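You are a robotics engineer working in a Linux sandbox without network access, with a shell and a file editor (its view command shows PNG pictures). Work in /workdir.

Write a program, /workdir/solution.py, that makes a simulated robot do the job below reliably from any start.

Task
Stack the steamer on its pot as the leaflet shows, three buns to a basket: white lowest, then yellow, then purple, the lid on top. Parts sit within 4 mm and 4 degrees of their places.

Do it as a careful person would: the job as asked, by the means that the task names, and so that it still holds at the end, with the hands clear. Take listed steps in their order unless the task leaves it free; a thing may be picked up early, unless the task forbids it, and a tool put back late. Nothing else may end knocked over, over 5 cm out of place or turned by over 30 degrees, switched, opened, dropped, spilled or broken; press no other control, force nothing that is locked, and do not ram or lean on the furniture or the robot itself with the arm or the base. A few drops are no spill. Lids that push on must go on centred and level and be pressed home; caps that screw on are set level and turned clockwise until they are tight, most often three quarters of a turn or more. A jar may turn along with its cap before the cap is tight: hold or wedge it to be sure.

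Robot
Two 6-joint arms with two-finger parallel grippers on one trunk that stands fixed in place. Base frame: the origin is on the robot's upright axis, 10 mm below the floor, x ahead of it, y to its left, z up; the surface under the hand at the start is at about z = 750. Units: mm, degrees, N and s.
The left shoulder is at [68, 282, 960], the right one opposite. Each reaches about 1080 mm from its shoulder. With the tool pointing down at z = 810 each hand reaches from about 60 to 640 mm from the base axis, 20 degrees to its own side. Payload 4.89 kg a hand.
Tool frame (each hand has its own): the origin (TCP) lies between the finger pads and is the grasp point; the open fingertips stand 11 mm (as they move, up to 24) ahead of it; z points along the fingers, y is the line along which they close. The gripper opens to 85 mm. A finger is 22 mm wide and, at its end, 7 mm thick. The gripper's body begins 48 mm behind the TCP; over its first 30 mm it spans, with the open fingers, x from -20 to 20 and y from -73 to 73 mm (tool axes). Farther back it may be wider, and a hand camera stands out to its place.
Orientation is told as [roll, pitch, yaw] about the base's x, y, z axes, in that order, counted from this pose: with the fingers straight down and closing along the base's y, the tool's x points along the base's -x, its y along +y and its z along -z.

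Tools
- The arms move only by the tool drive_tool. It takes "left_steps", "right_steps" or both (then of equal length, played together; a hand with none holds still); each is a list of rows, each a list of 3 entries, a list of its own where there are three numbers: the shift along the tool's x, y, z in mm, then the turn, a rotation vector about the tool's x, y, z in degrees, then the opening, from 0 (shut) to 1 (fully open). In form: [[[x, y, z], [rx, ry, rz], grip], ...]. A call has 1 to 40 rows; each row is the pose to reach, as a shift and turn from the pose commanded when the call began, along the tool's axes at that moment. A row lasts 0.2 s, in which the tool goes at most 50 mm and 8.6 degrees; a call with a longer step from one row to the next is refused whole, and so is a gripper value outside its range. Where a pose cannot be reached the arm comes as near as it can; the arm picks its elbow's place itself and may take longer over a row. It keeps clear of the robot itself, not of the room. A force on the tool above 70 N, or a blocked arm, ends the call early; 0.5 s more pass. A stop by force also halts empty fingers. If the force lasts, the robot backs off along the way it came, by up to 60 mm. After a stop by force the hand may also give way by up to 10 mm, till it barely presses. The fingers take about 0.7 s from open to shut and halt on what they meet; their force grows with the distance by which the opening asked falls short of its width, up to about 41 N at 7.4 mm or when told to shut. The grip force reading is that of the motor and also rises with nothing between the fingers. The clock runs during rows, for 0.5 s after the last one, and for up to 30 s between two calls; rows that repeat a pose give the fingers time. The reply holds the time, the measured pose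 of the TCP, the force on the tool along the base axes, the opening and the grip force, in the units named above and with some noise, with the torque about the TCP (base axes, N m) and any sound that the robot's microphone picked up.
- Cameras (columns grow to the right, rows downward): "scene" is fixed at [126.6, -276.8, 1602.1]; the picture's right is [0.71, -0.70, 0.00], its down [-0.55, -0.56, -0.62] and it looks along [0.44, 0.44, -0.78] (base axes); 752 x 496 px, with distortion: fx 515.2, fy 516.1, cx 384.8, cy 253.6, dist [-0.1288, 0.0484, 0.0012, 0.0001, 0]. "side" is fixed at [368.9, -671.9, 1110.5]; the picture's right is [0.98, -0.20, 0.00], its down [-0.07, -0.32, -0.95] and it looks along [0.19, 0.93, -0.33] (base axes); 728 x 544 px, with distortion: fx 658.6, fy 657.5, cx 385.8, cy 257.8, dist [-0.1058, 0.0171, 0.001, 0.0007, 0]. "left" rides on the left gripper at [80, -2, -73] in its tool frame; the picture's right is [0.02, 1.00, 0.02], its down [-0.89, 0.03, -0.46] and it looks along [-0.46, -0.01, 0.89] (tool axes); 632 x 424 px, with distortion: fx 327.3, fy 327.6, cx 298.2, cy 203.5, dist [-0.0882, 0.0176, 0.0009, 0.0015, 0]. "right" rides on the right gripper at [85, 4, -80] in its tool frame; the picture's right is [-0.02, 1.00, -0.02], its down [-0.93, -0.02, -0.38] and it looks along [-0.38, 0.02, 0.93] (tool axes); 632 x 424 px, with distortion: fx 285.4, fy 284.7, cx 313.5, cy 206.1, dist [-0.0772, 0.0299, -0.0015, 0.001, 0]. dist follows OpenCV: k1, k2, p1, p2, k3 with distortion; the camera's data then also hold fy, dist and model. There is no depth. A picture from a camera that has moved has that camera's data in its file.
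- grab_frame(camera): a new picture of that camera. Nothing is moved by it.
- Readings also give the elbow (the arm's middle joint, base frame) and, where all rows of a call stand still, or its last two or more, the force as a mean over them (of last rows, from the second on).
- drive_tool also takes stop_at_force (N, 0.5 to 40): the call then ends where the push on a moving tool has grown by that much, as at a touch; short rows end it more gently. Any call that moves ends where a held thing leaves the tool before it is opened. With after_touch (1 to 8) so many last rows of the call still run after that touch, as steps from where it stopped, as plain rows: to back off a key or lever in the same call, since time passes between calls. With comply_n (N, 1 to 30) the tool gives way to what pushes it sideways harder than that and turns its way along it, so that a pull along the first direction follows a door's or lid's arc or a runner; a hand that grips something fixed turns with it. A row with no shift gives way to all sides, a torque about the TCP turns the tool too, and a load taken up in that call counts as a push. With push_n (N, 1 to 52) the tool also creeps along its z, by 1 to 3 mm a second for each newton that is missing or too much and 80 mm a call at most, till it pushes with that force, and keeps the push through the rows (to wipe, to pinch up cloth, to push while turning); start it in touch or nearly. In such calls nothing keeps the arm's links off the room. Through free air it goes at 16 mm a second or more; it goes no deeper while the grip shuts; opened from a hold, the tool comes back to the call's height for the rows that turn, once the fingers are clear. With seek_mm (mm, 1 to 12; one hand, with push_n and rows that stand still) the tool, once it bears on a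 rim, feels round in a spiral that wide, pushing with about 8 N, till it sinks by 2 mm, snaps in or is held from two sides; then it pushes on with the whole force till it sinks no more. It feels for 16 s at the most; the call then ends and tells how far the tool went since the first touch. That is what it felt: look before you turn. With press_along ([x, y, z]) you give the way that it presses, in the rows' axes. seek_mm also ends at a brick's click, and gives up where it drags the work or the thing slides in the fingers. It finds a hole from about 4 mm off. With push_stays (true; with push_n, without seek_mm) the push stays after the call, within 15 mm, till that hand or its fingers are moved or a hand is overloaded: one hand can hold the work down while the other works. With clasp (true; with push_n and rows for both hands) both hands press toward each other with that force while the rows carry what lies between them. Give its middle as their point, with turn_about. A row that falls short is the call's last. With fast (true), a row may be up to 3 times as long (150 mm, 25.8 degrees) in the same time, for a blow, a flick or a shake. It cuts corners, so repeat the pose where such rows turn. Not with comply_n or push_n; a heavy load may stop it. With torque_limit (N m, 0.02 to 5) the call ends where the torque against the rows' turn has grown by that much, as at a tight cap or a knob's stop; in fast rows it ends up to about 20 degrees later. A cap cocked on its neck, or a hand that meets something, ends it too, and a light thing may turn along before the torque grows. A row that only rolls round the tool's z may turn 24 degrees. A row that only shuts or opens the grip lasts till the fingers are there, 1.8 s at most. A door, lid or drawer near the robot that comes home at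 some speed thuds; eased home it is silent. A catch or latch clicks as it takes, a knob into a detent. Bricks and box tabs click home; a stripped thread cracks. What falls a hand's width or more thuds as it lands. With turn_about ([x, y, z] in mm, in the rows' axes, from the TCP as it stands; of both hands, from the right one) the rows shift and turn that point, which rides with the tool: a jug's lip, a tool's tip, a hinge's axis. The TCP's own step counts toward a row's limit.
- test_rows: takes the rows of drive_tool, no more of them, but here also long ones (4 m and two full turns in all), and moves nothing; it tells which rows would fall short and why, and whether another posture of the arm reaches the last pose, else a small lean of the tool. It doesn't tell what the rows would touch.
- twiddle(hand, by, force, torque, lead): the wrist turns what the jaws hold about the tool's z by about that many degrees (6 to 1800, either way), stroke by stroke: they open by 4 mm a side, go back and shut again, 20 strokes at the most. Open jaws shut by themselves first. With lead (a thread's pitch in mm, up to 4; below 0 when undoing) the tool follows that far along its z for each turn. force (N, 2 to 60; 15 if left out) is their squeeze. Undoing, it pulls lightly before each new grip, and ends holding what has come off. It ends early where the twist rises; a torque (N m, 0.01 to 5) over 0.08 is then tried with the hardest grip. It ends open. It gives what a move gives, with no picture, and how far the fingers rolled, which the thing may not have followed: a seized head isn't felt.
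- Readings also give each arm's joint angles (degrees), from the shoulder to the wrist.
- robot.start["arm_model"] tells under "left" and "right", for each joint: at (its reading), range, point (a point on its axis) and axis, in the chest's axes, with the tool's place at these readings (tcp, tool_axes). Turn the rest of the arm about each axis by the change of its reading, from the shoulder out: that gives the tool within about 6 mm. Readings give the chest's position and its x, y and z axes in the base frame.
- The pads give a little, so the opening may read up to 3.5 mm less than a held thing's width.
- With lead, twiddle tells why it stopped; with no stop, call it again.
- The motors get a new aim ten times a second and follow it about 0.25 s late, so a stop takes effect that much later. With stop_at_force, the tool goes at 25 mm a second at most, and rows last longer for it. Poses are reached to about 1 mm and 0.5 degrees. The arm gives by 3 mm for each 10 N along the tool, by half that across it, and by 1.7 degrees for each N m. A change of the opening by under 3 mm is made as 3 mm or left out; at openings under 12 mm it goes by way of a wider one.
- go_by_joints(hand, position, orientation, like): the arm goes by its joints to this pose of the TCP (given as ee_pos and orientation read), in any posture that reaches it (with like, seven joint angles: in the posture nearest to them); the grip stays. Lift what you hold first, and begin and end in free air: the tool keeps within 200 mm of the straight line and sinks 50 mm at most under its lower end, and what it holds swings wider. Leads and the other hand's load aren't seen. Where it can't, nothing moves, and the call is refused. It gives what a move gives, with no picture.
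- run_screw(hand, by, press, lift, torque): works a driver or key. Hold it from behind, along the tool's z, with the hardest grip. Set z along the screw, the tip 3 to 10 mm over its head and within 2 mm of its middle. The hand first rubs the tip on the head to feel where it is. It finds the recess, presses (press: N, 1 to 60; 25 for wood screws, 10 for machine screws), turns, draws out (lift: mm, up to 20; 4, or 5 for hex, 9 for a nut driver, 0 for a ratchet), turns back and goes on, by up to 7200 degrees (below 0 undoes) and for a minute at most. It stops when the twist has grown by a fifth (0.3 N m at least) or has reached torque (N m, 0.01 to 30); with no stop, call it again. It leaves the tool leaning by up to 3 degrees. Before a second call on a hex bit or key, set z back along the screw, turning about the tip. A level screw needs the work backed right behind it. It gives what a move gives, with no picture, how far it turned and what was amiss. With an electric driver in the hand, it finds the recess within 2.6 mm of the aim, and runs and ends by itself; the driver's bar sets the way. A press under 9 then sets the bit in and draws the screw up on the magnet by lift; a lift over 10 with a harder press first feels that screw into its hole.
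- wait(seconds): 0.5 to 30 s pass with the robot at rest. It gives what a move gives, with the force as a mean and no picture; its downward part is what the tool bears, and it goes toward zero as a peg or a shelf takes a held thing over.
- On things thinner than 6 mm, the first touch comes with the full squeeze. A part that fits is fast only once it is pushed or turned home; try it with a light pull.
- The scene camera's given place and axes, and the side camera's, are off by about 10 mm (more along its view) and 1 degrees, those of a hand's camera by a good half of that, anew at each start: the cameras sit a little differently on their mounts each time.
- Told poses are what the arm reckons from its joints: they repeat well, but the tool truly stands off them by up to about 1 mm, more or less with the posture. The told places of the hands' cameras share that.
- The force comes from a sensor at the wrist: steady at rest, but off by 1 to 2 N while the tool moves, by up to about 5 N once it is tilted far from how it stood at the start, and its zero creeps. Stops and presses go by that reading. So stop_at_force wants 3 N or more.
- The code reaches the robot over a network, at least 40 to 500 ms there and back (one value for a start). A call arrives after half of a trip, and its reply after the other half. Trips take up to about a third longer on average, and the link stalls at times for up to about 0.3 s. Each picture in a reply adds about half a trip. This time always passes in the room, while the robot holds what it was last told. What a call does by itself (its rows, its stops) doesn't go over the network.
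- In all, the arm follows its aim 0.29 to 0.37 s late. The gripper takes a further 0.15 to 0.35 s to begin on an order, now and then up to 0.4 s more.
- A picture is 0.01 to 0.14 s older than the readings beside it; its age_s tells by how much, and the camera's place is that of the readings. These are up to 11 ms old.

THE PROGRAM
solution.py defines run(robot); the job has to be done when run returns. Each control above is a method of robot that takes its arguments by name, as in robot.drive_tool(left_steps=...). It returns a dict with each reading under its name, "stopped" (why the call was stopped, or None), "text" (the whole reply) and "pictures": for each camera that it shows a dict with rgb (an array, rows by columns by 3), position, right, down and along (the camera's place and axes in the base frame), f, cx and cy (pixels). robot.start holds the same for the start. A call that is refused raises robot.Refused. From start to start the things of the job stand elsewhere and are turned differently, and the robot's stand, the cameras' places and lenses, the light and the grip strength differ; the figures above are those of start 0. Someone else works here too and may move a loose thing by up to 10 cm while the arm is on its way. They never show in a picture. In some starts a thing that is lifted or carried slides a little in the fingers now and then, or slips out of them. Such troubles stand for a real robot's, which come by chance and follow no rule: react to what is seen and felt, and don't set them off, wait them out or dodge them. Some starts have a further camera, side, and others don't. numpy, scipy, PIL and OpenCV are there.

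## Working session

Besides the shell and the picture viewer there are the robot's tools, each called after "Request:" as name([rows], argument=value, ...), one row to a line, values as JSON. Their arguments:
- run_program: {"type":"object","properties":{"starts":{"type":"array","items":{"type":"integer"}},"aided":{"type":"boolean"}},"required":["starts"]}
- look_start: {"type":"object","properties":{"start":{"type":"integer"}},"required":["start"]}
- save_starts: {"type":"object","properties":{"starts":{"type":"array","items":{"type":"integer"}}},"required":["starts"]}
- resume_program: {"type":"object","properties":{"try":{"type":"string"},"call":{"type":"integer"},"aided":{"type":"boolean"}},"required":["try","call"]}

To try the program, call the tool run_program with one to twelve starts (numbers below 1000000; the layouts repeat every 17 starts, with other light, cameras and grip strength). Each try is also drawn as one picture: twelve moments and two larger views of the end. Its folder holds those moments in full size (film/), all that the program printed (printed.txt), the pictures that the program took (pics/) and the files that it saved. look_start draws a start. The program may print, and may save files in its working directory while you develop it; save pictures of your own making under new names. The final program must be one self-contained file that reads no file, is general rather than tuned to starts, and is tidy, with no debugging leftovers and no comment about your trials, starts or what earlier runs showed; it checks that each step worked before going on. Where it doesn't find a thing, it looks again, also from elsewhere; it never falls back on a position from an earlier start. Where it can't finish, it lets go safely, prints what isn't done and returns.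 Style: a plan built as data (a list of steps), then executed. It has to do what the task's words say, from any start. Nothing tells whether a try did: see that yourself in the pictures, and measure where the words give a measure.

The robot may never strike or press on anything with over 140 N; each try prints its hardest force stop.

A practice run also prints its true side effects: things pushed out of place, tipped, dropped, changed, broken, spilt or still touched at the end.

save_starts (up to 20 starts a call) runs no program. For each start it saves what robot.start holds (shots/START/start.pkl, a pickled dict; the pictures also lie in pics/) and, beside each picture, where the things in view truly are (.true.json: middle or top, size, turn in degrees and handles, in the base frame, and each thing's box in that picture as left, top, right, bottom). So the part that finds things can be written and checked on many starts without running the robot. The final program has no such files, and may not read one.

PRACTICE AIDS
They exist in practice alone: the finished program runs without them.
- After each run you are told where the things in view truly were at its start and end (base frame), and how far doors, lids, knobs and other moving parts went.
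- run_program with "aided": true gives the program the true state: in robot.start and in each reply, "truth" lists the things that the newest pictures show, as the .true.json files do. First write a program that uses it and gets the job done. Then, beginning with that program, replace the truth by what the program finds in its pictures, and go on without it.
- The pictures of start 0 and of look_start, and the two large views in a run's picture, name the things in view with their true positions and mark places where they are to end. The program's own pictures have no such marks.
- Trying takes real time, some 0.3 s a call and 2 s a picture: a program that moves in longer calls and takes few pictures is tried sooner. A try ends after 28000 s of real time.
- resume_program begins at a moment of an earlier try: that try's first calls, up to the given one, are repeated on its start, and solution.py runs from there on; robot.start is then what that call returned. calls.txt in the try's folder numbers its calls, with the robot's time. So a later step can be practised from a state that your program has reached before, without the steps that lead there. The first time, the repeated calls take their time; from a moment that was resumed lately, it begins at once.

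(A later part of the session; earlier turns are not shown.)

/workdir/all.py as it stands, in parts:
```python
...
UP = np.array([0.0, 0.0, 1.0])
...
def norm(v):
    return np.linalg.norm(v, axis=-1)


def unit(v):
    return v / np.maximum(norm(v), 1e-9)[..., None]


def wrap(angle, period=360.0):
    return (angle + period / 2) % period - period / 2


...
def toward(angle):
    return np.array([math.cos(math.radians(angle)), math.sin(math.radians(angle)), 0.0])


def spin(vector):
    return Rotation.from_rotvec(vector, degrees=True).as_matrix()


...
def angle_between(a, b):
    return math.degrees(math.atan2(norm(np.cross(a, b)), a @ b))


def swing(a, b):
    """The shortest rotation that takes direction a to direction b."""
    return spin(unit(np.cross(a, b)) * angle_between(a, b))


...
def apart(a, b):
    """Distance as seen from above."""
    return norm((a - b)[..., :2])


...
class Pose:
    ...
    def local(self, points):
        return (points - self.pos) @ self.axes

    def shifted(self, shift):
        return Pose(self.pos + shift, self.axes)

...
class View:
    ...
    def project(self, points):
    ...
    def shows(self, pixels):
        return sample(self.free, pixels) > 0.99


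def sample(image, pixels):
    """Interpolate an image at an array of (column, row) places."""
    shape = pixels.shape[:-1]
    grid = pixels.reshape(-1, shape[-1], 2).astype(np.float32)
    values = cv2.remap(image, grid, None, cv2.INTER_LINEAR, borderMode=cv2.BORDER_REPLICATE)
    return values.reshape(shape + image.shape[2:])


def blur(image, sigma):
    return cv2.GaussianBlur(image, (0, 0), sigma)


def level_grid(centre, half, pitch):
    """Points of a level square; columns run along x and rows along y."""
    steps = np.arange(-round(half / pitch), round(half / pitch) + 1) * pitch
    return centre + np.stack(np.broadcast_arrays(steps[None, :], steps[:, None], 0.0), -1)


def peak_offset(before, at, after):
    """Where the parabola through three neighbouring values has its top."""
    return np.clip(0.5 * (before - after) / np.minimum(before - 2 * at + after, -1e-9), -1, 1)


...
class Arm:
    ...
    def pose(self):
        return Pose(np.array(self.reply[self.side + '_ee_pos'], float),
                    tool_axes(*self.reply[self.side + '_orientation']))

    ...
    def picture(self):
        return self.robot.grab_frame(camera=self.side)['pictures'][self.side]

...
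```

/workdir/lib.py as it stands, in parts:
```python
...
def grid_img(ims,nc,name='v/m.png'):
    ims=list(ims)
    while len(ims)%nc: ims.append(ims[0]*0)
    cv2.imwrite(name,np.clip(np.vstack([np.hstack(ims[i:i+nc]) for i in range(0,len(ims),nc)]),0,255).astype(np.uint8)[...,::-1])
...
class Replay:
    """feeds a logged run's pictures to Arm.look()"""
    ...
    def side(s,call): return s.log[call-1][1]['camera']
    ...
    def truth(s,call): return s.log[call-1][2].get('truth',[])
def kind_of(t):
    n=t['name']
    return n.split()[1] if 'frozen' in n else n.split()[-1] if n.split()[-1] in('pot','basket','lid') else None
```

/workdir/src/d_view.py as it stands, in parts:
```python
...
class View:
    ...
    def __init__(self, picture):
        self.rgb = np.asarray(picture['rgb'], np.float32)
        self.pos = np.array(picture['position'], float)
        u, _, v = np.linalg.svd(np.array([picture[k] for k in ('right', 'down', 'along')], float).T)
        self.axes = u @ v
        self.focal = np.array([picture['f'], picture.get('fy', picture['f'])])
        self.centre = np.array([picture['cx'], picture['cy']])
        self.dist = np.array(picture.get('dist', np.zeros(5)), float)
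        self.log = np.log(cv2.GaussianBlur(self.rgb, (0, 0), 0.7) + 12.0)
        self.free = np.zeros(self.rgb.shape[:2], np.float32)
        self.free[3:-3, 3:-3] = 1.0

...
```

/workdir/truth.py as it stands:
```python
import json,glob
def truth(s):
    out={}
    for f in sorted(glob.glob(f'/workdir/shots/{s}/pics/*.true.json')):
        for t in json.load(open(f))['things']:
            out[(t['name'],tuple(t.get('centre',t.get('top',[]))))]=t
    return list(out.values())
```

View /workdir/v/m.png

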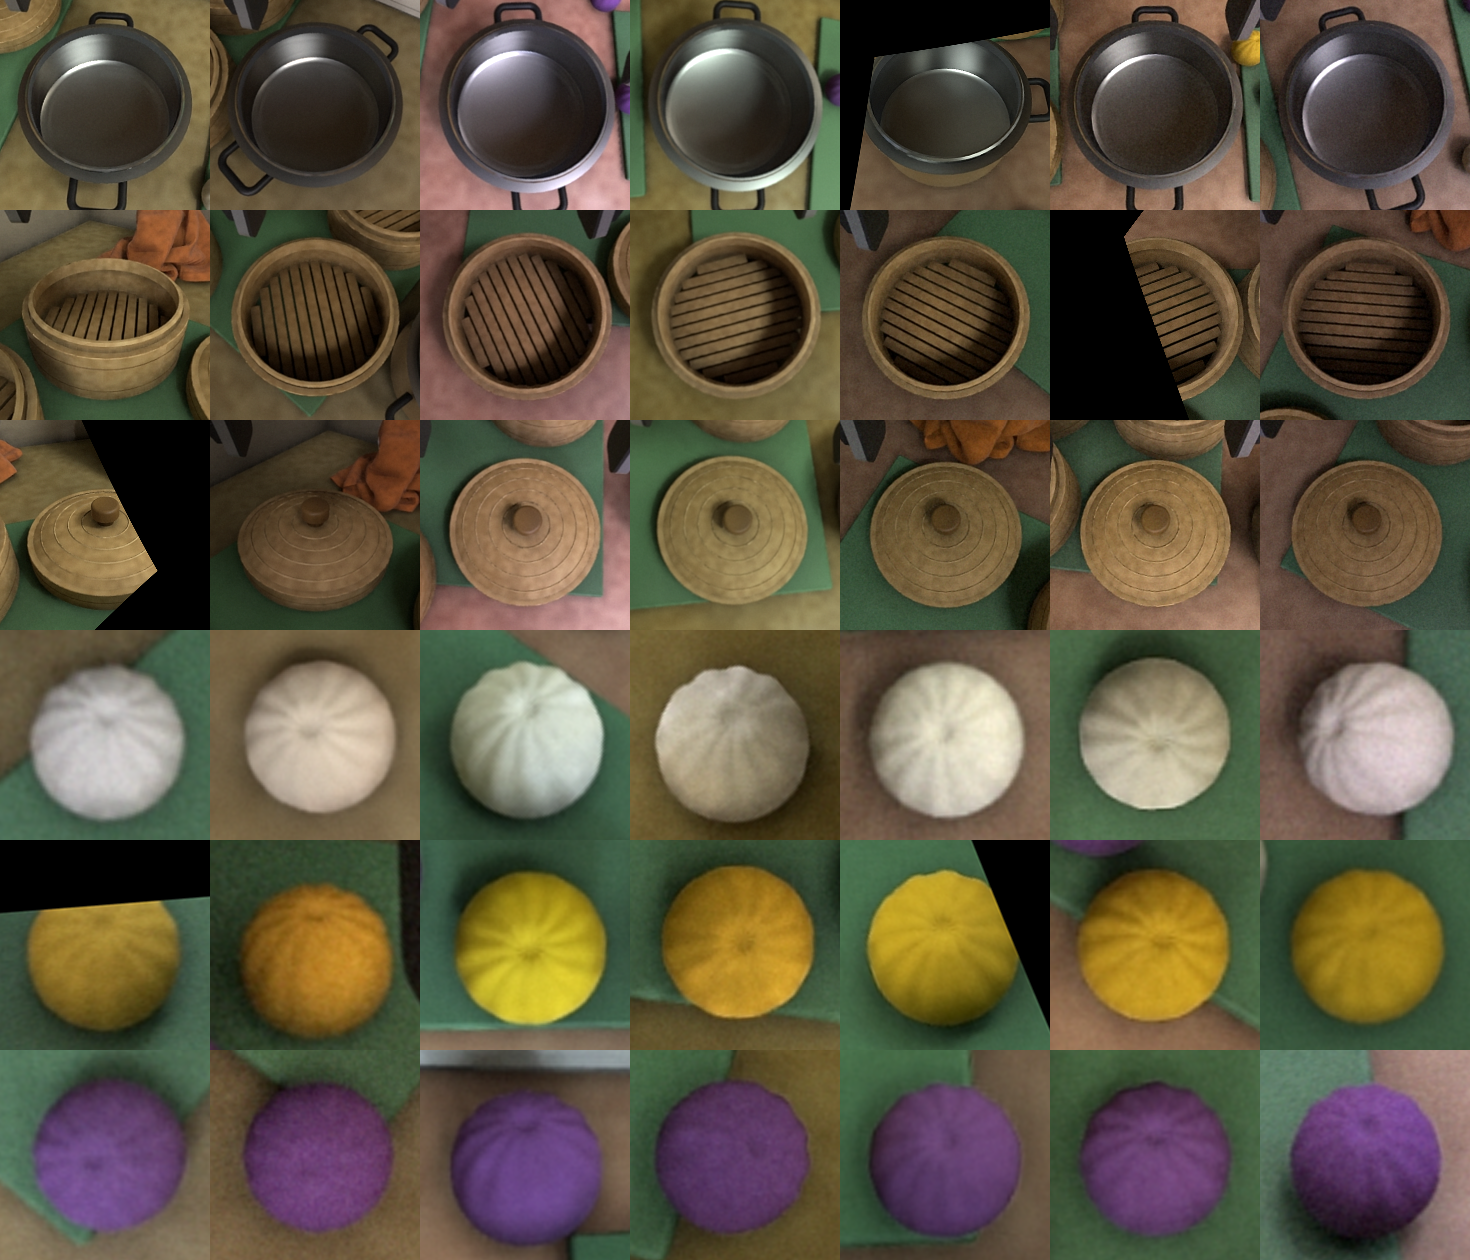

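```bash
cd /workdir; cat > src/e_shapes.py <<'E'

# ---------------------------------------------------------------- shapes
# All parts share one scale, which is measured; the figures are for a basket of radius 80.

RADIUS = 80.0
WALL_RADIUS = 75.0       # middle of the basket's wall, where it is pinched
MOUTH_RADIUS = 69.6
BASKET_FLOOR = 13.0
KNOB_RADIUS, KNOB_HEIGHT = 14.0, 48.0
BUN_RADIUS, BUN_WAIST = 21.2, 12.0
BUN_PROFILE = [(18.5, 0), (20.5, 4), (21.2, 10), (20.4, 16), (18.0, 22), (14.0, 27), (9.0, 30.3), (3.0, 32)]
BUNS = ('white', 'yellow', 'purple')
HEIGHT = {'pot': 78.0, 'basket': 60.0, 'lid': 56.0, **dict.fromkeys(BUNS, 32.0)}
SEAT = {'pot': 70.0, 'basket': 52.0}

# Weights on the logarithms of red, green and blue that make a surface stand out.
BRIGHT = np.array([0.4, 0.4, 0.2])
GREY = np.array([-0.7, -0.7, 1.4])
BUN_TONE = {'white': np.array([-0.1, -0.3, 1.1]), 'yellow': np.array([0.8, 0.4, -0.9]),
            'purple': np.array([0.1, -1.0, 0.9])}


@dataclass(frozen=True, eq=False)
class Edge:
    """A circular edge. It shows while the line of sight's outward slope is within `slopes`."""
    radius: float
    height: float
    tone: np.ndarray = None  # what is stronger inside it than outside; None for any contrast
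    slopes: tuple = (-9.0, 9.0)


EDGES = {'pot': [Edge(82.4, 69.3, GREY, (-1.0, 9.0)), Edge(82.4, 69.3, None, (-1.0, 9.0)), Edge(70.4, 77.0)],
         'basket': [Edge(MOUTH_RADIUS, 60.0, -BRIGHT), Edge(80.2, 52.0, None, (-0.8, 9.0)),
                    Edge(73.8, 58.5, BRIGHT, (0.2, 9.0)), Edge(80.2, 0.0, None, (0.2, 9.0))],
         'lid': [Edge(80.2, 21.0, None, (-2.0, 9.0)), Edge(KNOB_RADIUS, 54.5, -BRIGHT, (-9.0, 0.1)),
                 Edge(80.2, 0.0, None, (0.2, 9.0))],
         **{colour: [Edge(BUN_RADIUS, BUN_WAIST, tone)] for colour, tone in BUN_TONE.items()}}


def circle(count):
    return np.array([toward(360 * k / count) for k in range(count)])


@dataclass(eq=False)
class Thing:
    """A part, with its pose at the middle of its underside."""
    kind: str
    pose: Pose
    scale: float
    support: float = 0.0  # share of its visible outline that the last fit found

    @property
    def is_bun(self):
        return self.kind in BUNS

    @property
    def radius(self):
        return self.scale * (BUN_RADIUS if self.is_bun else RADIUS)

    @property
    def middle(self):
        return self.place(UP * (BUN_WAIST if self.is_bun else HEIGHT[self.kind] * 0.7))

    @property
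    def top(self):
        return self.place(UP * HEIGHT[self.kind])

    @property
    def tilt(self):
        return angle_between(self.pose.axis, UP)

    def place(self, points):
        return self.pose.place(points * self.scale)

    def at(self, pose):
        return replace(self, pose=pose)

    def turned(self, rotation):
        """The same thing, turned about its middle."""
        return self.at(Pose(self.middle + rotation @ (self.pose.pos - self.middle), rotation @ self.pose.axes))

    def adjusted(self, change):
        """Shifted along x, y and z, tipped about x and y, and grown by so many percent."""
        tipped = self.turned(spin([change[3], change[4], 0.0]))
        return replace(tipped, pose=tipped.pose.shifted(change[:3]), scale=self.scale * (1 + change[5] / 100))

E
cat > src/f_fit.py <<'E'

# ---------------------------------------------------------------- finding things in pictures

RIM_POINTS = circle(96)
BUN_SURFACE = np.concatenate([circle(48) * r + UP * z for r, z in BUN_PROFILE])


def outline(thing, view):
    """Yields the thing's visible edges: points in its own frame, outward normals in the picture, tone."""
    if thing.is_bun:
        normals = circle(40)[:, :2]
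        outermost = (view.project(thing.place(BUN_SURFACE)) @ normals.T).argmax(0)
        yield BUN_SURFACE[outermost], normals, BUN_TONE[thing.kind]
        return
    eye = thing.pose.local(view.pos) / thing.scale
    for edge in EDGES[thing.kind]:
        radial = RIM_POINTS[::3] if edge.radius < 30 else RIM_POINTS
        points = radial * edge.radius + UP * edge.height
        slope = ((eye - points) * radial).sum(1) / max(eye[2] - edge.height, 1e-3)
        seen = (edge.slopes[0] < slope) & (slope < edge.slopes[1])
        along = view.project(thing.place(points + np.cross(UP, radial))) - view.project(thing.place(points))
        yield points[seen], unit(along[seen, ::-1] * [-1, 1]), edge.tone


def contrast(gradient, tone):
    """Strength of an edge from the colour gradient across it, outward."""
    if tone is not None:
        return -gradient @ tone
    mean = gradient.mean(-1, keepdims=True)
    return np.sqrt(mean[..., 0] ** 2 + 2 * ((gradient - mean) ** 2).sum(-1))


def edge_table(thing, views, width):
    """For each outline point: the edge strength at whole-pixel steps along its normal, and how
    far along it the point moves for each of the six changes that Thing.adjusted takes."""
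    steps = np.arange(-width - 1, width + 2)[None, :, None]
    variants = [thing.adjusted(0.5 * change) for change in np.eye(6)]
    strengths, levers = [np.zeros((0, 2 * width + 1))], [np.zeros((0, 6))]
    for view in views:
        for points, normals, tone in outline(thing, view):
            if not len(points):
                continue
            pixels = view.project(thing.place(points))
            seen = view.shows(pixels)
            line = pixels[:, None] + steps * normals[:, None]
            sideways = normals[:, None, ::-1] * [-1, 1]
            colours = sum(sample(view.log, line + k * sideways) for k in (-1.5, 0, 1.5)) / 3
            strength = contrast(colours[:, 2:] - colours[:, :-2], tone) * view.shows(line[:, 1:-1])
            moves = [((view.project(v.place(points)) - pixels) * normals).sum(1) * 2 for v in variants]
            strengths.append(np.maximum(strength[seen], 0))
            levers.append(np.array(moves).T[seen])
    return np.concatenate(strengths).astype(np.float32), np.concatenate(levers)


def best_change(strengths, levers, spread):
    """The change within about the spread that lays most outline points on edges."""
    width, rows = strengths.shape[1] // 2, np.arange(len(levers))
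    gain = strengths / (strengths + 0.15)
    draws = np.random.default_rng(0).standard_normal((1500, 6)) * (spread > 0)
    mean, shape = np.zeros(6), np.eye(6)
    for count in (1500, 600, 400, 400):
        tries = mean + draws[:count] @ shape.T
        shifts = np.clip(np.rint((tries * spread) @ levers.T), -width, width).astype(int)
        score = gain[rows, shifts + width].mean(1) - 0.003 * (tries ** 2).sum(1)
        elite = tries[np.argsort(-score)[:20]]
        mean, shape = elite[:5].mean(0), np.linalg.cholesky(np.cov(elite.T) + 1e-4 * np.eye(6))
    return elite[0] * spread


def fit(thing, views, shift=6.0, rise=4.0, tip=3.0, growth=0.0):
    """Refine a thing's pose from its edges. The figures tell how uncertain it is beforehand."""
    tip = 0.0 if thing.is_bun else tip
    spread = np.array([shift, shift, rise, tip, tip, growth])
    strengths, levers = edge_table(thing, views, 60)
    if len(levers) < 12:
        return replace(thing, support=0.0)
    total = best_change(strengths, levers, spread)
    stiffness = 1 / np.maximum(spread, 1e-4) ** 2
    for noise in (1.5, 0.8, 0.6):
        strengths, levers = edge_table(thing.adjusted(total), views, 5)
        if len(levers) < 12:
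            return replace(thing, support=0.0)
        coarse = np.maximum(1.0, norm(levers[:, :3]) / 1.5)
        crest = (strengths[:, 1:-1] >= strengths[:, :-2]) & (strengths[:, 1:-1] >= strengths[:, 2:])
        merit = crest * strengths[:, 1:-1] / (1 + (np.arange(-4, 5) / (2 * noise * coarse[:, None])) ** 2)
        rows, at = np.arange(len(levers)), merit.argmax(1) + 1
        height = strengths[rows, at] * (merit.max(1) > 0)
        offsets = at - 5 + peak_offset(strengths[rows, at - 1], strengths[rows, at], strengths[rows, at + 1])
        change = np.zeros(6)
        for _ in range(5):
            misfit = (offsets - levers @ change) / coarse
            weight = height ** 2 / (height ** 2 + 0.08 ** 2) / (1 + (misfit / noise) ** 2) / coarse ** 2
            change = np.linalg.solve((levers.T * weight) @ levers + np.diag(stiffness),
                                     (levers.T * weight) @ offsets - stiffness * total)
        total = total + change
    found = (height > 0.06) & (abs(misfit) < 1.2)
    return replace(thing.adjusted(total), support=found.sum() / (len(found) + 2.0))


def candidates(kind, views, centre, half, scale, count):
    """The places round a centre where the main edges of such a thing, standing there, show best."""
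    pitch, total, weight = 3.0, 0.0, 0.0
    for edge in EDGES[kind][:2]:
        grid = level_grid(centre + UP * edge.height * scale, half, pitch)
        offsets = level_grid(np.zeros(3), edge.radius * scale + 12, pitch)
        ring = np.exp(-0.5 * ((norm(offsets) - edge.radius * scale) / 3.0) ** 2)
        ring, outward = ring / ring.sum(), unit(offsets)
        cos, sin = outward[..., 0], outward[..., 1]
        flow, valid = np.zeros((2,) + grid.shape[:2]), 0.0
        for view in views:
            pixels = view.project(grid)
            seen = view.shows(pixels) * unit(view.pos - grid)[..., 2] ** 3
            dy, dx = np.gradient(blur(sample(view.log, pixels), 0.8), axis=(0, 1))
            if edge.tone is None:
                strength = (dx * dx + dy * dy).sum(-1) + 0.01
                flow += np.array([(dx * dx - dy * dy).sum(-1), 2 * (dx * dy).sum(-1)]) * seen / strength
            else:
                dx, dy = -dx @ edge.tone, -dy @ edge.tone
                flow += np.array([dx, dy]) * seen / (np.hypot(dx, dy) + 0.05)
            valid = valid + seen
        kernels = (cos * cos - sin * sin, 2 * cos * sin) if edge.tone is None else (cos, sin)
        for layer, kernel in zip(flow, kernels):
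            total = total + cv2.filter2D(layer, -1, ring * kernel, borderType=cv2.BORDER_CONSTANT)
        weight = weight + cv2.filter2D(valid, -1, ring, borderType=cv2.BORDER_CONSTANT) + 0.1
    score = total / weight
    rows, columns = np.nonzero((score == maximum_filter(score, 11)) & (score > 0.12))
    best = np.argsort(-score[rows, columns])[:count]
    return [Thing(kind, Pose(np.r_[grid[r, c, :2], centre[2]]), scale) for r, c in zip(rows[best], columns[best])]

E
cat > t6.py <<'E'
from lib import *
for n in (19,21,14,10,11,15,12):
    R=Replay(f'006_start{n}'); T=truth(n%17); z=R.cal['left'][1]
    V=[R.view(i) for h in R.arms for i in [i for i in R.calls if R.side(i)==h][:6]]
    s=[t['size'][0] for t in T if kind_of(t)=='lid'][0]/160
    t0=time.time(); print('--',n,round(s,3))
    for kind in ('pot','basket','lid')+BUNS:
        out=[]
        for c in candidates(kind,V,np.array([750,200,z+(0 if kind=='pot' else 6)]),660,s if kind in BUNS else 1,3 if kind in('pot','lid') else 4):
            f=fit(c,V,growth=0 if c.is_bun else 5)
            t=min([t for t in T if kind_of(t)],key=lambda t:apart(np.array(t['centre']),f.middle))
            e=f.place(UP*HEIGHT[kind]/2)-t['centre']
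            out.append((f'{f.support:.2f} '+('' if f.is_bun else f's{f.scale-s:+.3f} t{f.tilt-t["tilt"]:.1f} ')+f'e{norm(e[:2]):.1f},{e[2]:.1f}') if kind_of(t)==kind and norm(e)<20 else f'X{f.support:.2f}')
        print(kind[:3],' | '.join(out),end='\n' if kind in('lid','purple') else ' || ')
    print(round(time.time()-t0,1))
E
python3 t6.py
```

```text
-- 19 0.963
pot 0.83 s-0.007 t0.3 e0.5,0.6 | X0.21 | X0.19 || bas X0.74 | 0.84 s-0.004 t0.8 e0.5,-0.7 | 0.74 s-0.010 t0.9 e0.5,-0.5 | 0.80 s-0.042 t4.3 e3.4,-3.9 || lid 0.94 s+0.001 t0.6 e0.2,0.9 | X0.30 | X0.60
whi 0.99 e0.9,2.0 | 0.94 e0.7,1.6 | 0.94 e1.0,0.8 | X0.63 || yel 0.99 e0.4,1.4 | 0.99 e0.9,1.9 | 0.99 e0.5,1.3 | X0.85 || pur 0.99 e0.4,0.9 | 0.99 e0.4,1.4 | 0.99 e0.4,0.2 | X0.99
4.8
-- 21 1.006
pot 0.87 s-0.006 t0.2 e0.3,-1.1 | X0.24 | X0.27 || bas 0.80 s-0.004 t0.8 e1.3,-3.0 | 0.77 s-0.011 t0.8 e0.7,-2.7 | 0.83 s-0.049 t3.9 e3.0,-6.2 | X0.78 || lid 0.92 s-0.004 t0.8 e0.4,-1.1 | X0.46 | X0.45
whi 0.95 e1.0,-0.3 | 0.91 e1.3,1.1 | 0.92 e0.7,-0.4 | X0.72 || yel 0.99 e1.0,-0.3 | 0.98 e0.8,-0.3 | 0.98 e1.1,-0.7 | X0.98 || pur 0.98 e0.5,-1.1 | 0.99 e0.5,-0.8 | 0.99 e1.2,-0.5 | X0.97
4.5
-- 14 1.031
pot 0.78 s-0.007 t0.2 e1.3,1.2 | X0.19 | X0.17 || bas 0.79 s-0.015 t1.2 e2.7,-0.1 | 0.77 s-0.013 t-0.0 e1.3,-2.3 | 0.81 s-0.004 t1.1 e0.1,-1.6 | X0.61 || lid 0.87 s+0.003 t0.7 e1.0,0.4 | X0.58 | X0.27
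whi 0.90 e1.3,2.1 | X0.54 | X0.73 | 0.90 e1.4,2.3 || yel 0.95 e2.1,3.0 | 0.96 e1.3,3.1 | 0.99 e2.3,2.2 | X0.87 || pur 0.96 e2.5,2.8 | 0.87 e1.5,1.6 | 0.96 e2.8,2.2 | X0.87
4.4
-- 10 1.012
pot 0.83 s+0.001 t0.3 e1.1,-0.3 | X0.33 | X0.23 || bas 0.75 s-0.007 t1.1 e0.9,0.5 | 0.74 s-0.007 t1.4 e1.1,-1.5 | 0.78 s-0.005 t0.3 e1.1,-2.8 | X0.60 || lid 0.89 s+0.003 t0.4 e1.1,1.4 | X0.27 | X0.47
whi 0.86 e1.5,0.2 | X0.69 | 0.92 e1.6,1.0 | X0.67 || yel 0.97 e1.2,0.4 | 0.99 e1.6,1.5 | 0.91 e2.2,0.4 | X0.86 || pur 0.89 e1.9,1.2 | 0.98 e1.6,0.4 | 0.89 e1.3,-0.1 | X0.79
4.5
-- 11 0.925
pot 0.89 s-0.002 t0.3 e1.1,0.2 | X0.20 | X0.19 || bas 0.79 s-0.002 t1.0 e0.8,-1.3 | 0.82 s-0.005 t0.3 e0.9,-0.9 | 0.79 s-0.041 t2.4 e3.4,-4.2 | X0.68 || lid 0.95 s+0.002 t0.3 e0.8,0.4 | X0.46 | X0.59
whi 0.93 e1.2,0.9 | 0.90 e0.8,0.5 | X0.80 | 0.88 e1.7,0.1 || yel 0.99 e0.7,0.3 | 1.00 e1.4,0.0 | 0.95 e0.8,-0.0 | X0.81 || pur 0.99 e1.1,-0.3 | 0.96 e0.4,-0.3 | 0.99 e0.9,-0.5 | X0.63
4.5
-- 15 1.031
pot 0.83 s-0.005 t0.2 e0.7,-0.9 | X0.69 | X0.69 || bas 0.83 s-0.012 t0.7 e0.6,-1.2 | 0.85 s-0.013 t1.0 e1.1,-1.9 | 0.79 s-0.040 t4.3 e4.6,-5.3 | X0.76 || lid 0.89 s+0.001 t0.4 e0.3,-0.7 | X0.33 | X0.56
whi 0.83 e0.3,0.2 | X0.78 | 0.88 e0.6,-0.2 | 0.88 e0.4,-0.2 || yel 0.97 e0.7,-0.6 | 0.99 e0.3,-0.6 | 0.86 e0.7,-0.5 | X0.94 || pur 0.97 e0.3,-0.8 | 0.96 e0.4,-0.3 | 0.99 e0.5,-0.4 | X0.85
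4.6
-- 12 0.938
pot 0.87 s-0.004 t0.4 e1.0,0.5 | X0.21 | X0.16 || bas 0.79 s-0.009 t0.8 e1.3,-0.5 | 0.81 s-0.010 t1.6 e1.4,-0.2 | 0.80 s-0.012 t1.4 e1.7,-1.3 | X0.66 || lid 0.94 s-0.005 t0.4 e2.1,0.8 | X0.48 | X0.46
whi 0.92 e1.4,0.9 | 0.79 e2.5,1.4 | X0.72 | 0.91 e0.7,1.2 || yel 0.98 e1.5,0.8 | 0.99 e1.4,-0.2 | 0.97 e0.8,0.9 | X0.93 || pur 0.99 e1.0,0.5 | 0.97 e1.3,0.7 | 0.96 e1.2,-0.1 | X0.84
4.6
```

```bash
cd /workdir; cat >> lib.py <<'E'
def true_thing(t):
    k=kind_of(t); s=t['size'][1]/223 if k=='pot' else t['size'][0]/(42.4 if k in BUNS else 160)
    return Thing(k,Pose(np.array(t['centre'])-UP*HEIGHT[k]*s/2,spin([0,0,t['yaw']])),s)
E
cat > t7.py <<'E'
from lib import *
ims=[]
r=np.arange(50,95,.15); ks=np.linspace(-1.6,1.6,65)
for n in (19,21,14,10,11,15):
    R=Replay(f'006_start{n}'); T=truth(n%17)
    acc=np.zeros((65,len(r)));cnt=acc+1e-6
    for i in R.calls:
        v=R.view(i)
        for t in T:
            if kind_of(t)!='basket' or t['tilt']: continue
            b=true_thing(t)
            if norm(v.pos-b.middle)>330: continue
            uv=v.project(b.place(RIM_POINTS[:,None]*r[None,:,None]+60*UP)); L=sample(v.log,uv)@BRIGHT; ok=v.shows(uv).all(1)
            eye=b.pose.local(v.pos)/b.scale; k=((eye-RIM_POINTS*72)*RIM_POINTS).sum(1)/(eye[2]-60)
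            for j in np.nonzero(ok&(abs(k)<1.6))[0]:
                q=int(round((k[j]+1.6)*20)); acc[q]+=L[j]-L[j,146]; cnt[q]+=1
    im=cv2.resize(np.clip(220+acc/cnt*260,0,255),(300,390),interpolation=cv2.INTER_NEAREST)[...,None].repeat(3,2).astype(np.uint8)
    for (er,ez),col in (((69.6,60),(255,0,0)),((80.2,52),(0,255,0)),((73.8,58.5),(0,128,255)),((73.8,52),(255,255,0))):
        for y in range(0,390,12): k=y/390*3.25-1.625; cv2.circle(im,(int((er+k*(60-ez)-50)/.15),y),1,col,-1)
    ims.append(im)
grid_img(ims,6)
E
python3 t7.py
```

```text
(no output)
```

View /workdir/v/m.png

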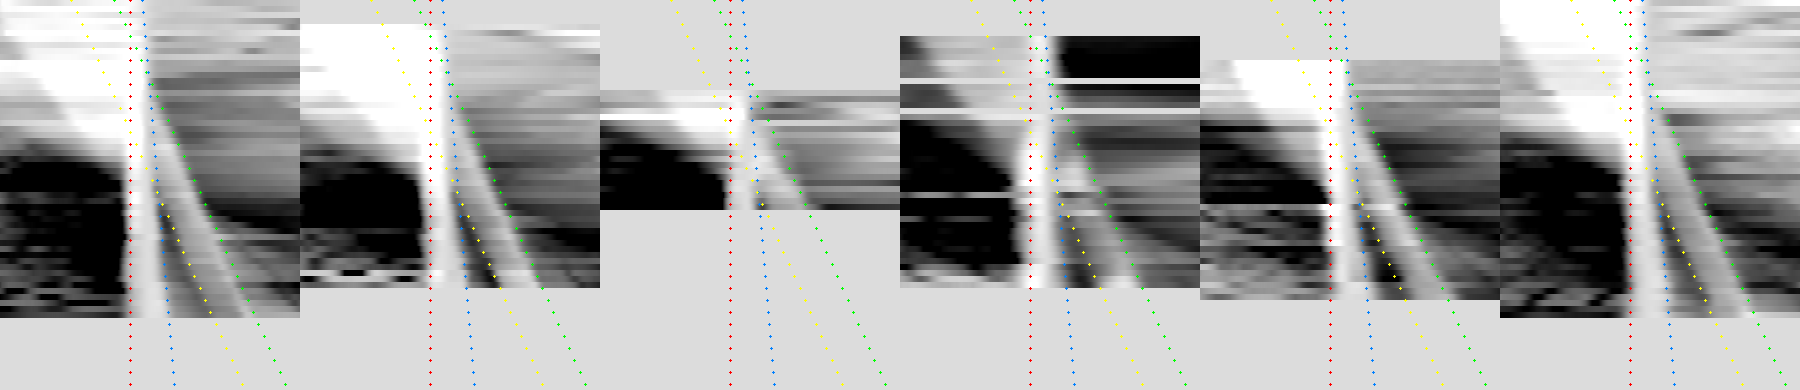

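```bash
cd /workdir; cat > ed.py <<'E'
def sub(f,a,b,n=1):
    f='/workdir/src/'+f; s=open(f).read()
    assert s.count(a)>=1,(f,a); assert n!=1 or s.count(a)==1,('many',f,a)
    open(f,'w').write(s.replace(a,b))
E
python3 - <<'E'
from ed import sub
sub('e_shapes.py','WALL_RADIUS = 75.0','WALL_RADIUS = 74.0')
sub('e_shapes.py','MOUTH_RADIUS = 69.6','MOUTH_RADIUS = 68.6')
sub('e_shapes.py',"""[Edge(MOUTH_RADIUS, 60.0, -BRIGHT), Edge(80.2, 52.0, None, (-0.8, 9.0)),
                    Edge(73.8, 58.5, BRIGHT, (0.2, 9.0)), Edge(80.2, 0.0, None, (0.2, 9.0))],""",
"""[Edge(MOUTH_RADIUS, 60.0, -BRIGHT, (-0.1, 9.0)), Edge(80.0, 52.0, None, (-0.7, 9.0)),
                    Edge(73.8, 58.5, BRIGHT, (0.2, 9.0)), Edge(73.3, 59.3, None, (-9.0, -1.0)),
                    Edge(74.2, 52.0, -BRIGHT, (0.5, 9.0)), Edge(MOUTH_RADIUS, 46.0, -BRIGHT, (-9.0, -0.1)),
                    Edge(80.0, 0.0, None, (0.2, 9.0))],""")
sub('d_view.py',"""        self.rgb = np.asarray(picture['rgb'], np.float32)
""","""        self.rgb = blur(np.asarray(picture['rgb'], np.float32), 0.7) + 12.0
""")
sub('d_view.py',"np.log(cv2.GaussianBlur(self.rgb, (0, 0), 0.7) + 12.0)","np.log(self.rgb)")
sub('f_fit.py',"""            colours = sum(sample(view.log, line + k * sideways) for k in (-1.5, 0, 1.5)) / 3
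            strength = contrast(colours[:, 2:] - colours[:, :-2], tone) * view.shows(line[:, 1:-1])
""","""            colours = sum(sample(view.rgb, line + k * sideways) for k in (-1.5, 0, 1.5))
            gradient = (colours[:, 2:] - colours[:, :-2]) / cv2.blur(colours, (13, 1))[:, 1:-1]
            strength = contrast(gradient, tone) * view.shows(line[:, 1:-1])
""")
E
cat > t8.py <<'E'
# refine edge radii/heights: regress residual (mm, radial) on slope
from lib import *
D={}; errs={}
for n in (19,21,14,10,11,15,12):
    R=Replay(f'006_start{n}'); T=truth(n%17); V=[(R.side(i),R.view(i)) for i in R.calls]
    s=np.mean([true_thing(t).scale for t in T if kind_of(t) in('pot','lid')])
    for t in T:
        k=kind_of(t)
        if not k or t['tilt']: continue
        b=replace(true_thing(t),scale=s)
        for h,v in V:
            if norm(v.pos-b.middle)>330 or not v.shows(v.project(b.middle[None]))[0]: continue
            f=fit(b,[v],2,.3,.1)
            g=fit(b.adjusted(np.array([3,-3,2,1,1,0])),[v]); errs.setdefault(k,[]).append([*(g.middle-b.middle),g.tilt,g.support])
            eye=f.pose.local(v.pos)/f.scale
            for j,(P,N,tone) in enumerate(outline(f,v)):
                if not len(P): continue
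                px=v.project(f.place(P)); line=px[:,None]+np.arange(-6,7)[None,:,None]*N[:,None]
                c=sample(v.rgb,line); st=contrast((c[:,2:]-c[:,:-2])/c.mean(1,keepdims=True),tone); a=st[:,3:8].argmax(1)+3; r=np.arange(len(P))
                off=a-5+peak_offset(st[r,a-1],st[r,a],st[r,a+1]); rad=unit(P*[1,1,0])
                lev=((v.project(f.place(P+rad))-px)*N).sum(1); levz=((v.project(f.place(P+UP))-px)*N).sum(1)
                ok=v.shows(px)
                for q in np.nonzero(ok)[0]: D.setdefault((k,j) if k not in BUNS else ('bun',P[q,2]),[]).append([lev[q],levz[q],off[q],st[q,a[q]]])
for key in sorted(D):
    d=np.array(D[key]); g=d[d[:,3]>.06]
    x=least_squares(lambda x:np.r_[g[:,:2]@x-g[:,2],x*2],[0,0],loss='cauchy',f_scale=.7)
    print(key,len(d),'strong',round(len(g)/len(d),2),'med',np.median(d[:,3]).round(2),'dr,dz',x.x,'mad',np.median(abs(x.fun)).round(2))
for k,e in errs.items(): e=np.array(e); print(k,len(e),'mean',e.mean(0),'rms',np.sqrt((e**2).mean(0)),'max',abs(e).max(0),'minsup',np.sort(e[:,4])[:4])
E
python3 t8.py
```

```text
('basket', 0) 1244 strong 1.0 med 0.71 dr,dz [ 0.   -0.33] mad 0.12
('basket', 1) 2484 strong 0.99 med 0.31 dr,dz [ 0.02 -0.59] mad 0.25
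('basket', 2) 692 strong 1.0 med 0.37 dr,dz [-0.63 -0.76] mad 0.14
('basket', 3) 295 strong 0.99 med 0.26 dr,dz [-1.67  0.23] mad 0.31
('basket', 4) 298 strong 0.99 med 0.21 dr,dz [ 0.06 -0.07] mad 0.16
('basket', 5) 1887 strong 0.98 med 0.18 dr,dz [ 0.38 -0.3 ] mad 0.34
('basket', 6) 592 strong 0.99 med 0.29 dr,dz [-0.13  0.32] mad 0.17
('bun', np.float64(0.0)) 1112 strong 0.99 med 0.31 dr,dz [0.98 1.48] mad 0.2
('bun', np.float64(4.0)) 3227 strong 1.0 med 0.34 dr,dz [ 0.04 -0.16] mad 0.17
('bun', np.float64(10.0)) 2766 strong 1.0 med 0.36 dr,dz [ 0.03 -0.03] mad 0.17
('bun', np.float64(16.0)) 2716 strong 1.0 med 0.36 dr,dz [0.05 0.3 ] mad 0.21
('bun', np.float64(22.0)) 2139 strong 1.0 med 0.36 dr,dz [ 0.42 -0.44] mad 0.29
('bun', np.float64(27.0)) 569 strong 1.0 med 0.35 dr,dz [ 1.48 -1.64] mad 0.25
('lid', 0) 1329 strong 1.0 med 0.39 dr,dz [-0.1  -0.05] mad 0.15
('lid', 1) 304 strong 0.91 med 0.2 dr,dz [-0.02 -0.72] mad 0.39
('lid', 2) 235 strong 1.0 med 0.29 dr,dz [-0.17 -0.08] mad 0.14
('pot', 0) 1448 strong 0.89 med 0.15 dr,dz [-0.08  0.12] mad 0.31
('pot', 1) 1448 strong 1.0 med 0.25 dr,dz [-0.08  0.09] mad 0.2
('pot', 2) 1482 strong 1.0 med 0.39 dr,dz [ 0.09 -0.22] mad 0.48
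pot 25 mean [ 0.71  0.5  -0.58  1.22  0.9 ] rms [1.29 1.4  1.73 1.64 0.9 ] max [3.95 3.66 5.21 5.16 0.97] minsup [0.81 0.81 0.82 0.83]
basket 40 mean [ 0.3  -0.22 -0.55  0.35  0.89] rms [0.82 0.69 0.89 0.47 0.89] max [1.84 1.79 1.94 1.37 0.98] minsup [0.81 0.81 0.83 0.83]
white 109 mean [ 0.26 -0.33  1.29  1.41  0.92] rms [0.78 0.88 1.97 1.41 0.92] max [2.42 3.65 4.08 1.41 0.95] minsup [0.63 0.76 0.78 0.79]
yellow 120 mean [ 0.04 -0.39  1.49  1.41  0.94] rms [0.92 0.79 1.89 1.41 0.94] max [3.   3.   3.83 1.41 0.95] minsup [0.   0.86 0.86 0.87]
purple 105 mean [-0.01 -0.31  0.96  1.41  0.95] rms [0.67 0.71 1.5  1.41 0.95] max [2.01 1.85 3.12 1.41 0.95] minsup [0.86 0.89 0.9  0.9 ]
lid 16 mean [ 0.37 -0.24 -0.77  0.43  0.94] rms [0.72 0.75 1.19 0.53 0.94] max [1.15 2.17 2.82 1.52 0.98] minsup [0.89 0.9  0.9  0.91]
```

```bash
cd /workdir; python3 - <<'E'
from ed import sub
sub('e_shapes.py',"""[Edge(MOUTH_RADIUS, 60.0, -BRIGHT, (-0.1, 9.0)), Edge(80.0, 52.0, None, (-0.7, 9.0)),
                    Edge(73.8, 58.5, BRIGHT, (0.2, 9.0)), Edge(73.3, 59.3, None, (-9.0, -1.0)),
                    Edge(74.2, 52.0, -BRIGHT, (0.5, 9.0)), Edge(MOUTH_RADIUS, 46.0, -BRIGHT, (-9.0, -0.1)),
                    Edge(80.0, 0.0, None, (0.2, 9.0))],""",
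"""[Edge(MOUTH_RADIUS, 59.7, -BRIGHT, (-0.1, 9.0)), Edge(80.0, 51.5, None, (-0.7, 9.0)),
                    Edge(73.2, 57.8, BRIGHT, (0.2, 9.0)), Edge(71.6, 59.6, None, (-9.0, -1.1)),
                    Edge(74.2, 52.0, -BRIGHT, (0.5, 9.0)), Edge(69.0, 45.7, -BRIGHT, (-9.0, -0.1)),
                    Edge(79.9, 0.3, None, (0.2, 9.0))],""")
sub('e_shapes.py',"""[Edge(80.2, 21.0, None, (-2.0, 9.0)), Edge(KNOB_RADIUS, 54.5, -BRIGHT, (-9.0, 0.1)),
                 Edge(80.2, 0.0, None, (0.2, 9.0))],""","""[Edge(80.0, 21.0, None, (-2.0, 9.0)), Edge(KNOB_RADIUS, 54.0, -BRIGHT, (-9.0, 0.1)),
                 Edge(80.0, 0.0, None, (0.2, 9.0))],""")
sub('e_shapes.py',"[(18.5, 0), (20.5, 4), (21.2, 10), (20.4, 16), (18.0, 22), (14.0, 27), (9.0, 30.3), (3.0, 32)]","[(18.2, 0), (20.6, 4), (21.3, 10), (20.6, 16), (18.3, 22), (14.5, 26.7), (9.0, 30.3), (3.0, 32)]")
sub('e_shapes.py',"21.2, 12.0","21.3, 12.0")
E
cat >> src/f_fit.py <<'E'

def slats(basket, views):
    """The direction of a basket's slats in its own frame, and how plainly they show (0 to 1)."""
    floor = level_grid(UP * BASKET_FLOOR, 64, 1.0)
    total, weight = 0j, 200.0
    for view in views:
        eye = basket.pose.local(view.pos) / basket.scale
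        mouth = floor + (eye - floor) * (HEIGHT['basket'] - BASKET_FLOOR) / (eye[2] - BASKET_FLOOR)
        pixels = view.project(basket.place(floor))
        seen = view.shows(pixels) & (norm(floor[..., :2]) < 58) & (norm(mouth[..., :2]) < 62)
        dy, dx = np.gradient(blur(sample(view.log, pixels) @ BRIGHT, 1.0))
        doubled = ((dx + 1j * dy) ** 2)[seen]
        total += (doubled / (abs(doubled) + 0.02 ** 2)).sum()
        weight += seen.sum()
    return np.degrees(np.angle(total)) / 2 + 90, abs(total) / weight


def handles(pot, views):
    """The direction of a pot's handles in its own frame, and how much darker they are than their ground."""
    angles = np.arange(0.0, 360.0)
    ahead, across = circle(360)[:, None], np.roll(circle(360), -90, 0)[:, None]
    legs = [(r, side * 22.0, 0.0, side) for r in (92, 96, 100) for side in (1, -1)]
    r, t, dr, dt = np.array(legs + [(108.0, t, 1.0, 0.0) for t in (-12, 0, 12)]).T[..., None]
    total, weight = 0.0, 4.0
    for view in views:
        pixels = view.project(pot.place(np.array([ahead * (r + k * dr) + across * (t + k * dt) + UP * 58
                                                  for k in (-7, 0, 7)])))
        shade, seen = sample(view.log, pixels) @ BRIGHT, view.shows(pixels).all(0)
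        total = total + (np.clip((shade[0] + shade[2]) / 2 - shade[1], -0.8, 0.8) * seen).sum(1)
        weight = weight + seen.sum(1)
    darkness = (total[:180] + total[180:]) / (weight[:180] + weight[180:])
    return angles[darkness.argmax()], darkness.max()


def face_colours(centre, radius, view):
    """Logarithmic colours of a disc that faces the camera, where it shows."""
    disc = np.concatenate([circle(count) * radius * share for count, share in ((6, .3), (12, .65), (18, 1))])
    pixels = view.project(centre + disc @ swing(UP, view.pos - centre).T)
    return sample(view.log, pixels)[view.shows(pixels)]

E
cat > t9.py <<'E'
from lib import *
import inspect
rows=[];P=[]
for n in (19,21,14,10,11,15,12):
    R=Replay(f'006_start{n}'); T=truth(n%17); z=R.cal['left'][1]
    V=[R.view(i) for h in R.arms for i in [i for i in R.calls if R.side(i)==h][:6]]
    s=[t['size'][0] for t in T if kind_of(t)=='lid'][0]/160
    for kind in ('pot','basket','lid')+BUNS:
        for c in candidates(kind,V,np.array([750,200,z+(0 if kind=='pot' else 6)]),660,s if kind in BUNS else 1,3 if kind in('pot','lid') else 7):
            f=fit(c,V,growth=0 if c.is_bun else 5,tip=0 if kind=='pot' else 3)
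            t=min([t for t in T if kind_of(t)],key=lambda t:apart(np.array(t['centre']),f.middle))
            e=f.place(UP*HEIGHT[kind]/2)-t['centre']; ok=kind_of(t)==kind and norm(e)<10
            C=[face_colours(f.middle,f.radius*.7,v) for v in V]; C=[c for c in C if len(c)>20]
            if not C: continue
            A=np.concatenate(C); ch=np.c_[A[:,0]-A[:,1],A[:,1]-A[:,2],A@BRIGHT]
            rough=np.median([np.std(c@(BUN_TONE[kind] if f.is_bun else BRIGHT)) for c in C])
            x=[0,0]
            if kind=='pot': a,d=handles(f,V); x=[wrap(a-90-t['yaw'],180),d]
            if kind in('basket','lid'): a,d=slats(f,V); x=[wrap(a-t['yaw'],180),d]
            if kind=='pot' and ok: P.append((f,V,t))
            rows.append((kind,ok,[f.support,*np.median(ch,0),rough,f.pose.pos[2]-z,*x,norm(e) if ok else 0]))
print('support rg gb lum rough z ang str err')
for kind in ('pot','basket','lid')+BUNS:
    a=np.array([r[2] for r in rows if r[0]==kind and r[1]]); print(kind,len(a),'\n min',a.min(0),'\n max',a.max(0))
    a=np.array([r[2] for r in rows if r[0]==kind and not r[1]]); print(a[np.argsort(-a[:,0])[:5]])
# handle geometry
best=[]
for zz in (52,55,58,61,64):
    acc=0
    for f,V,t in P:
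        g=level_grid(UP*zz,120,1.); f=f.turned(spin([0,0,t['yaw']]))
        for v in V:
            uv=v.project(f.place(g)); L=sample(v.log,uv)@BRIGHT; acc=acc+(L-blur(L,6))*v.shows(uv)
    acc=acc+acc[::-1,::-1]
    print(zz,'bar',95+acc[215:,110:131].mean(1).argmin(),acc[215:,110:131].mean(1).min().round(1),'leg',acc[212:220,120:160].mean(0).argmin(),acc[212:220,120:160].mean(0).min().round(1))
E
python3 t9.py
```

```text
support rg gb lum rough z ang str err
pot 7 
 min [ 0.82  0.01  0.    3.88  0.31 -0.82  0.    0.32  0.72] 
 max [0.91 0.09 0.11 4.18 0.53 0.93 1.   0.48 1.96]
[[  0.72   0.24   0.4    4.2    0.29   4.38 -41.     0.03   0.  ]
 [  0.69   0.22   0.36   4.2    0.29  -8.13  16.     0.06   0.  ]
 [  0.26  -0.22   0.35   4.09   0.25  -4.21  89.     0.07   0.  ]
 [  0.22   0.07   0.17   4.32   0.39  -4.03  12.     0.12   0.  ]
 [  0.21  -0.01   0.09   4.47   0.37  -7.56   4.     0.07   0.  ]]
basket 23 
 min [ 0.77  0.18  0.26  4.1   0.23  5.39 -1.26  0.34  0.2 ] 
 max [ 0.88  0.28  0.42  4.42  0.41 10.16  2.27  0.63  2.18]
[[ 0.68  0.01  0.07  4.07  0.38 16.03 74.58  0.14  0.  ]
 [ 0.68  0.03  0.04  4.06  0.29 17.01 33.53  0.08  0.  ]
 [ 0.68  0.09  0.09  3.89  0.34 15.9  55.84  0.07  0.  ]
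 [ 0.62  0.05  0.03  4.05  0.4  14.9  52.45  0.11  0.  ]
 [ 0.59  0.02  0.1   4.15  0.53 19.03 49.21  0.14  0.  ]]
lid 7 
 min [  0.88   0.14   0.28   4.26   0.16   7.89 -73.61   0.     0.77] 
 max [ 0.96  0.24  0.43  4.71  0.24 10.05 82.33  0.04  2.35]
[[ 0.61  0.22  0.39  4.16  0.24 11.87 -0.73  0.41  0.  ]
 [ 0.59  0.2   0.35  4.42  0.3  14.66  0.85  0.52  0.  ]
 [ 0.58  0.25  0.25  4.19  0.42  9.68  0.47  0.52  0.  ]
 [ 0.56  0.26  0.28  4.27  0.18 16.91 -5.02  0.24  0.  ]
 [ 0.55  0.23  0.38  4.25  0.21 14.11  1.08  0.46  0.  ]]
white 21 
 min [ 0.73 -0.04  0.01  4.95  0.07 -1.03  0.    0.    0.5 ] 
 max [0.93 0.13 0.17 5.19 0.2  9.51 0.   0.   2.46]
[[ 0.68  0.37 -0.45  4.45  0.09  7.42  0.    0.    0.  ]
 [ 0.68  0.38 -0.58  4.57  0.17  8.89  0.    0.    0.  ]
 [ 0.65  0.46 -0.49  4.4   0.12  2.67  0.    0.    0.  ]
 [ 0.65  0.4  -0.54  4.29  0.1   6.68  0.    0.    0.  ]
 [ 0.65  0.41 -0.45  4.4   0.12  5.95  0.    0.    0.  ]]
yellow 21 
 min [0.86 0.09 0.8  4.55 0.03 6.61 0.   0.   0.6 ] 
 max [ 0.99  0.32  1.33  4.87  0.1  10.17  0.    0.    2.91]
[[0.95 0.11 0.11 4.97 0.03 6.9  0.   0.   0.  ]
 [0.94 0.02 0.1  5.   0.03 7.97 0.   0.   0.  ]
 [0.93 0.06 0.14 5.08 0.04 7.58 0.   0.   0.  ]
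 [0.93 0.03 0.09 4.98 0.05 7.38 0.   0.   0.  ]
 [0.91 0.05 0.14 5.1  0.03 7.32 0.   0.   0.  ]]
purple 21 
 min [ 0.86  0.32 -0.58  4.24  0.02  1.24  0.    0.    0.34] 
 max [ 0.99  0.46 -0.45  4.57  0.04  9.94  0.    0.    2.95]
[[0.99 0.01 0.01 5.19 0.01 8.62 0.   0.   0.  ]
 [0.97 0.11 0.11 4.97 0.01 6.99 0.   0.   0.  ]
 [0.95 0.02 0.02 5.11 0.01 7.68 0.   0.   0.  ]
 [0.94 0.02 0.03 5.17 0.01 8.4  0.   0.   0.  ]
 [0.9  0.02 0.13 5.11 0.02 9.5  0.   0.   0.  ]]
52 bar 105 -43.1 leg 22 -46.0
55 bar 104 -47.2 leg 22 -44.7
58 bar 104 -47.1 leg 22 -41.1
61 bar 104 -43.1 leg 20 -23.9
64 bar 103 -30.6 leg 17 -14.4
```

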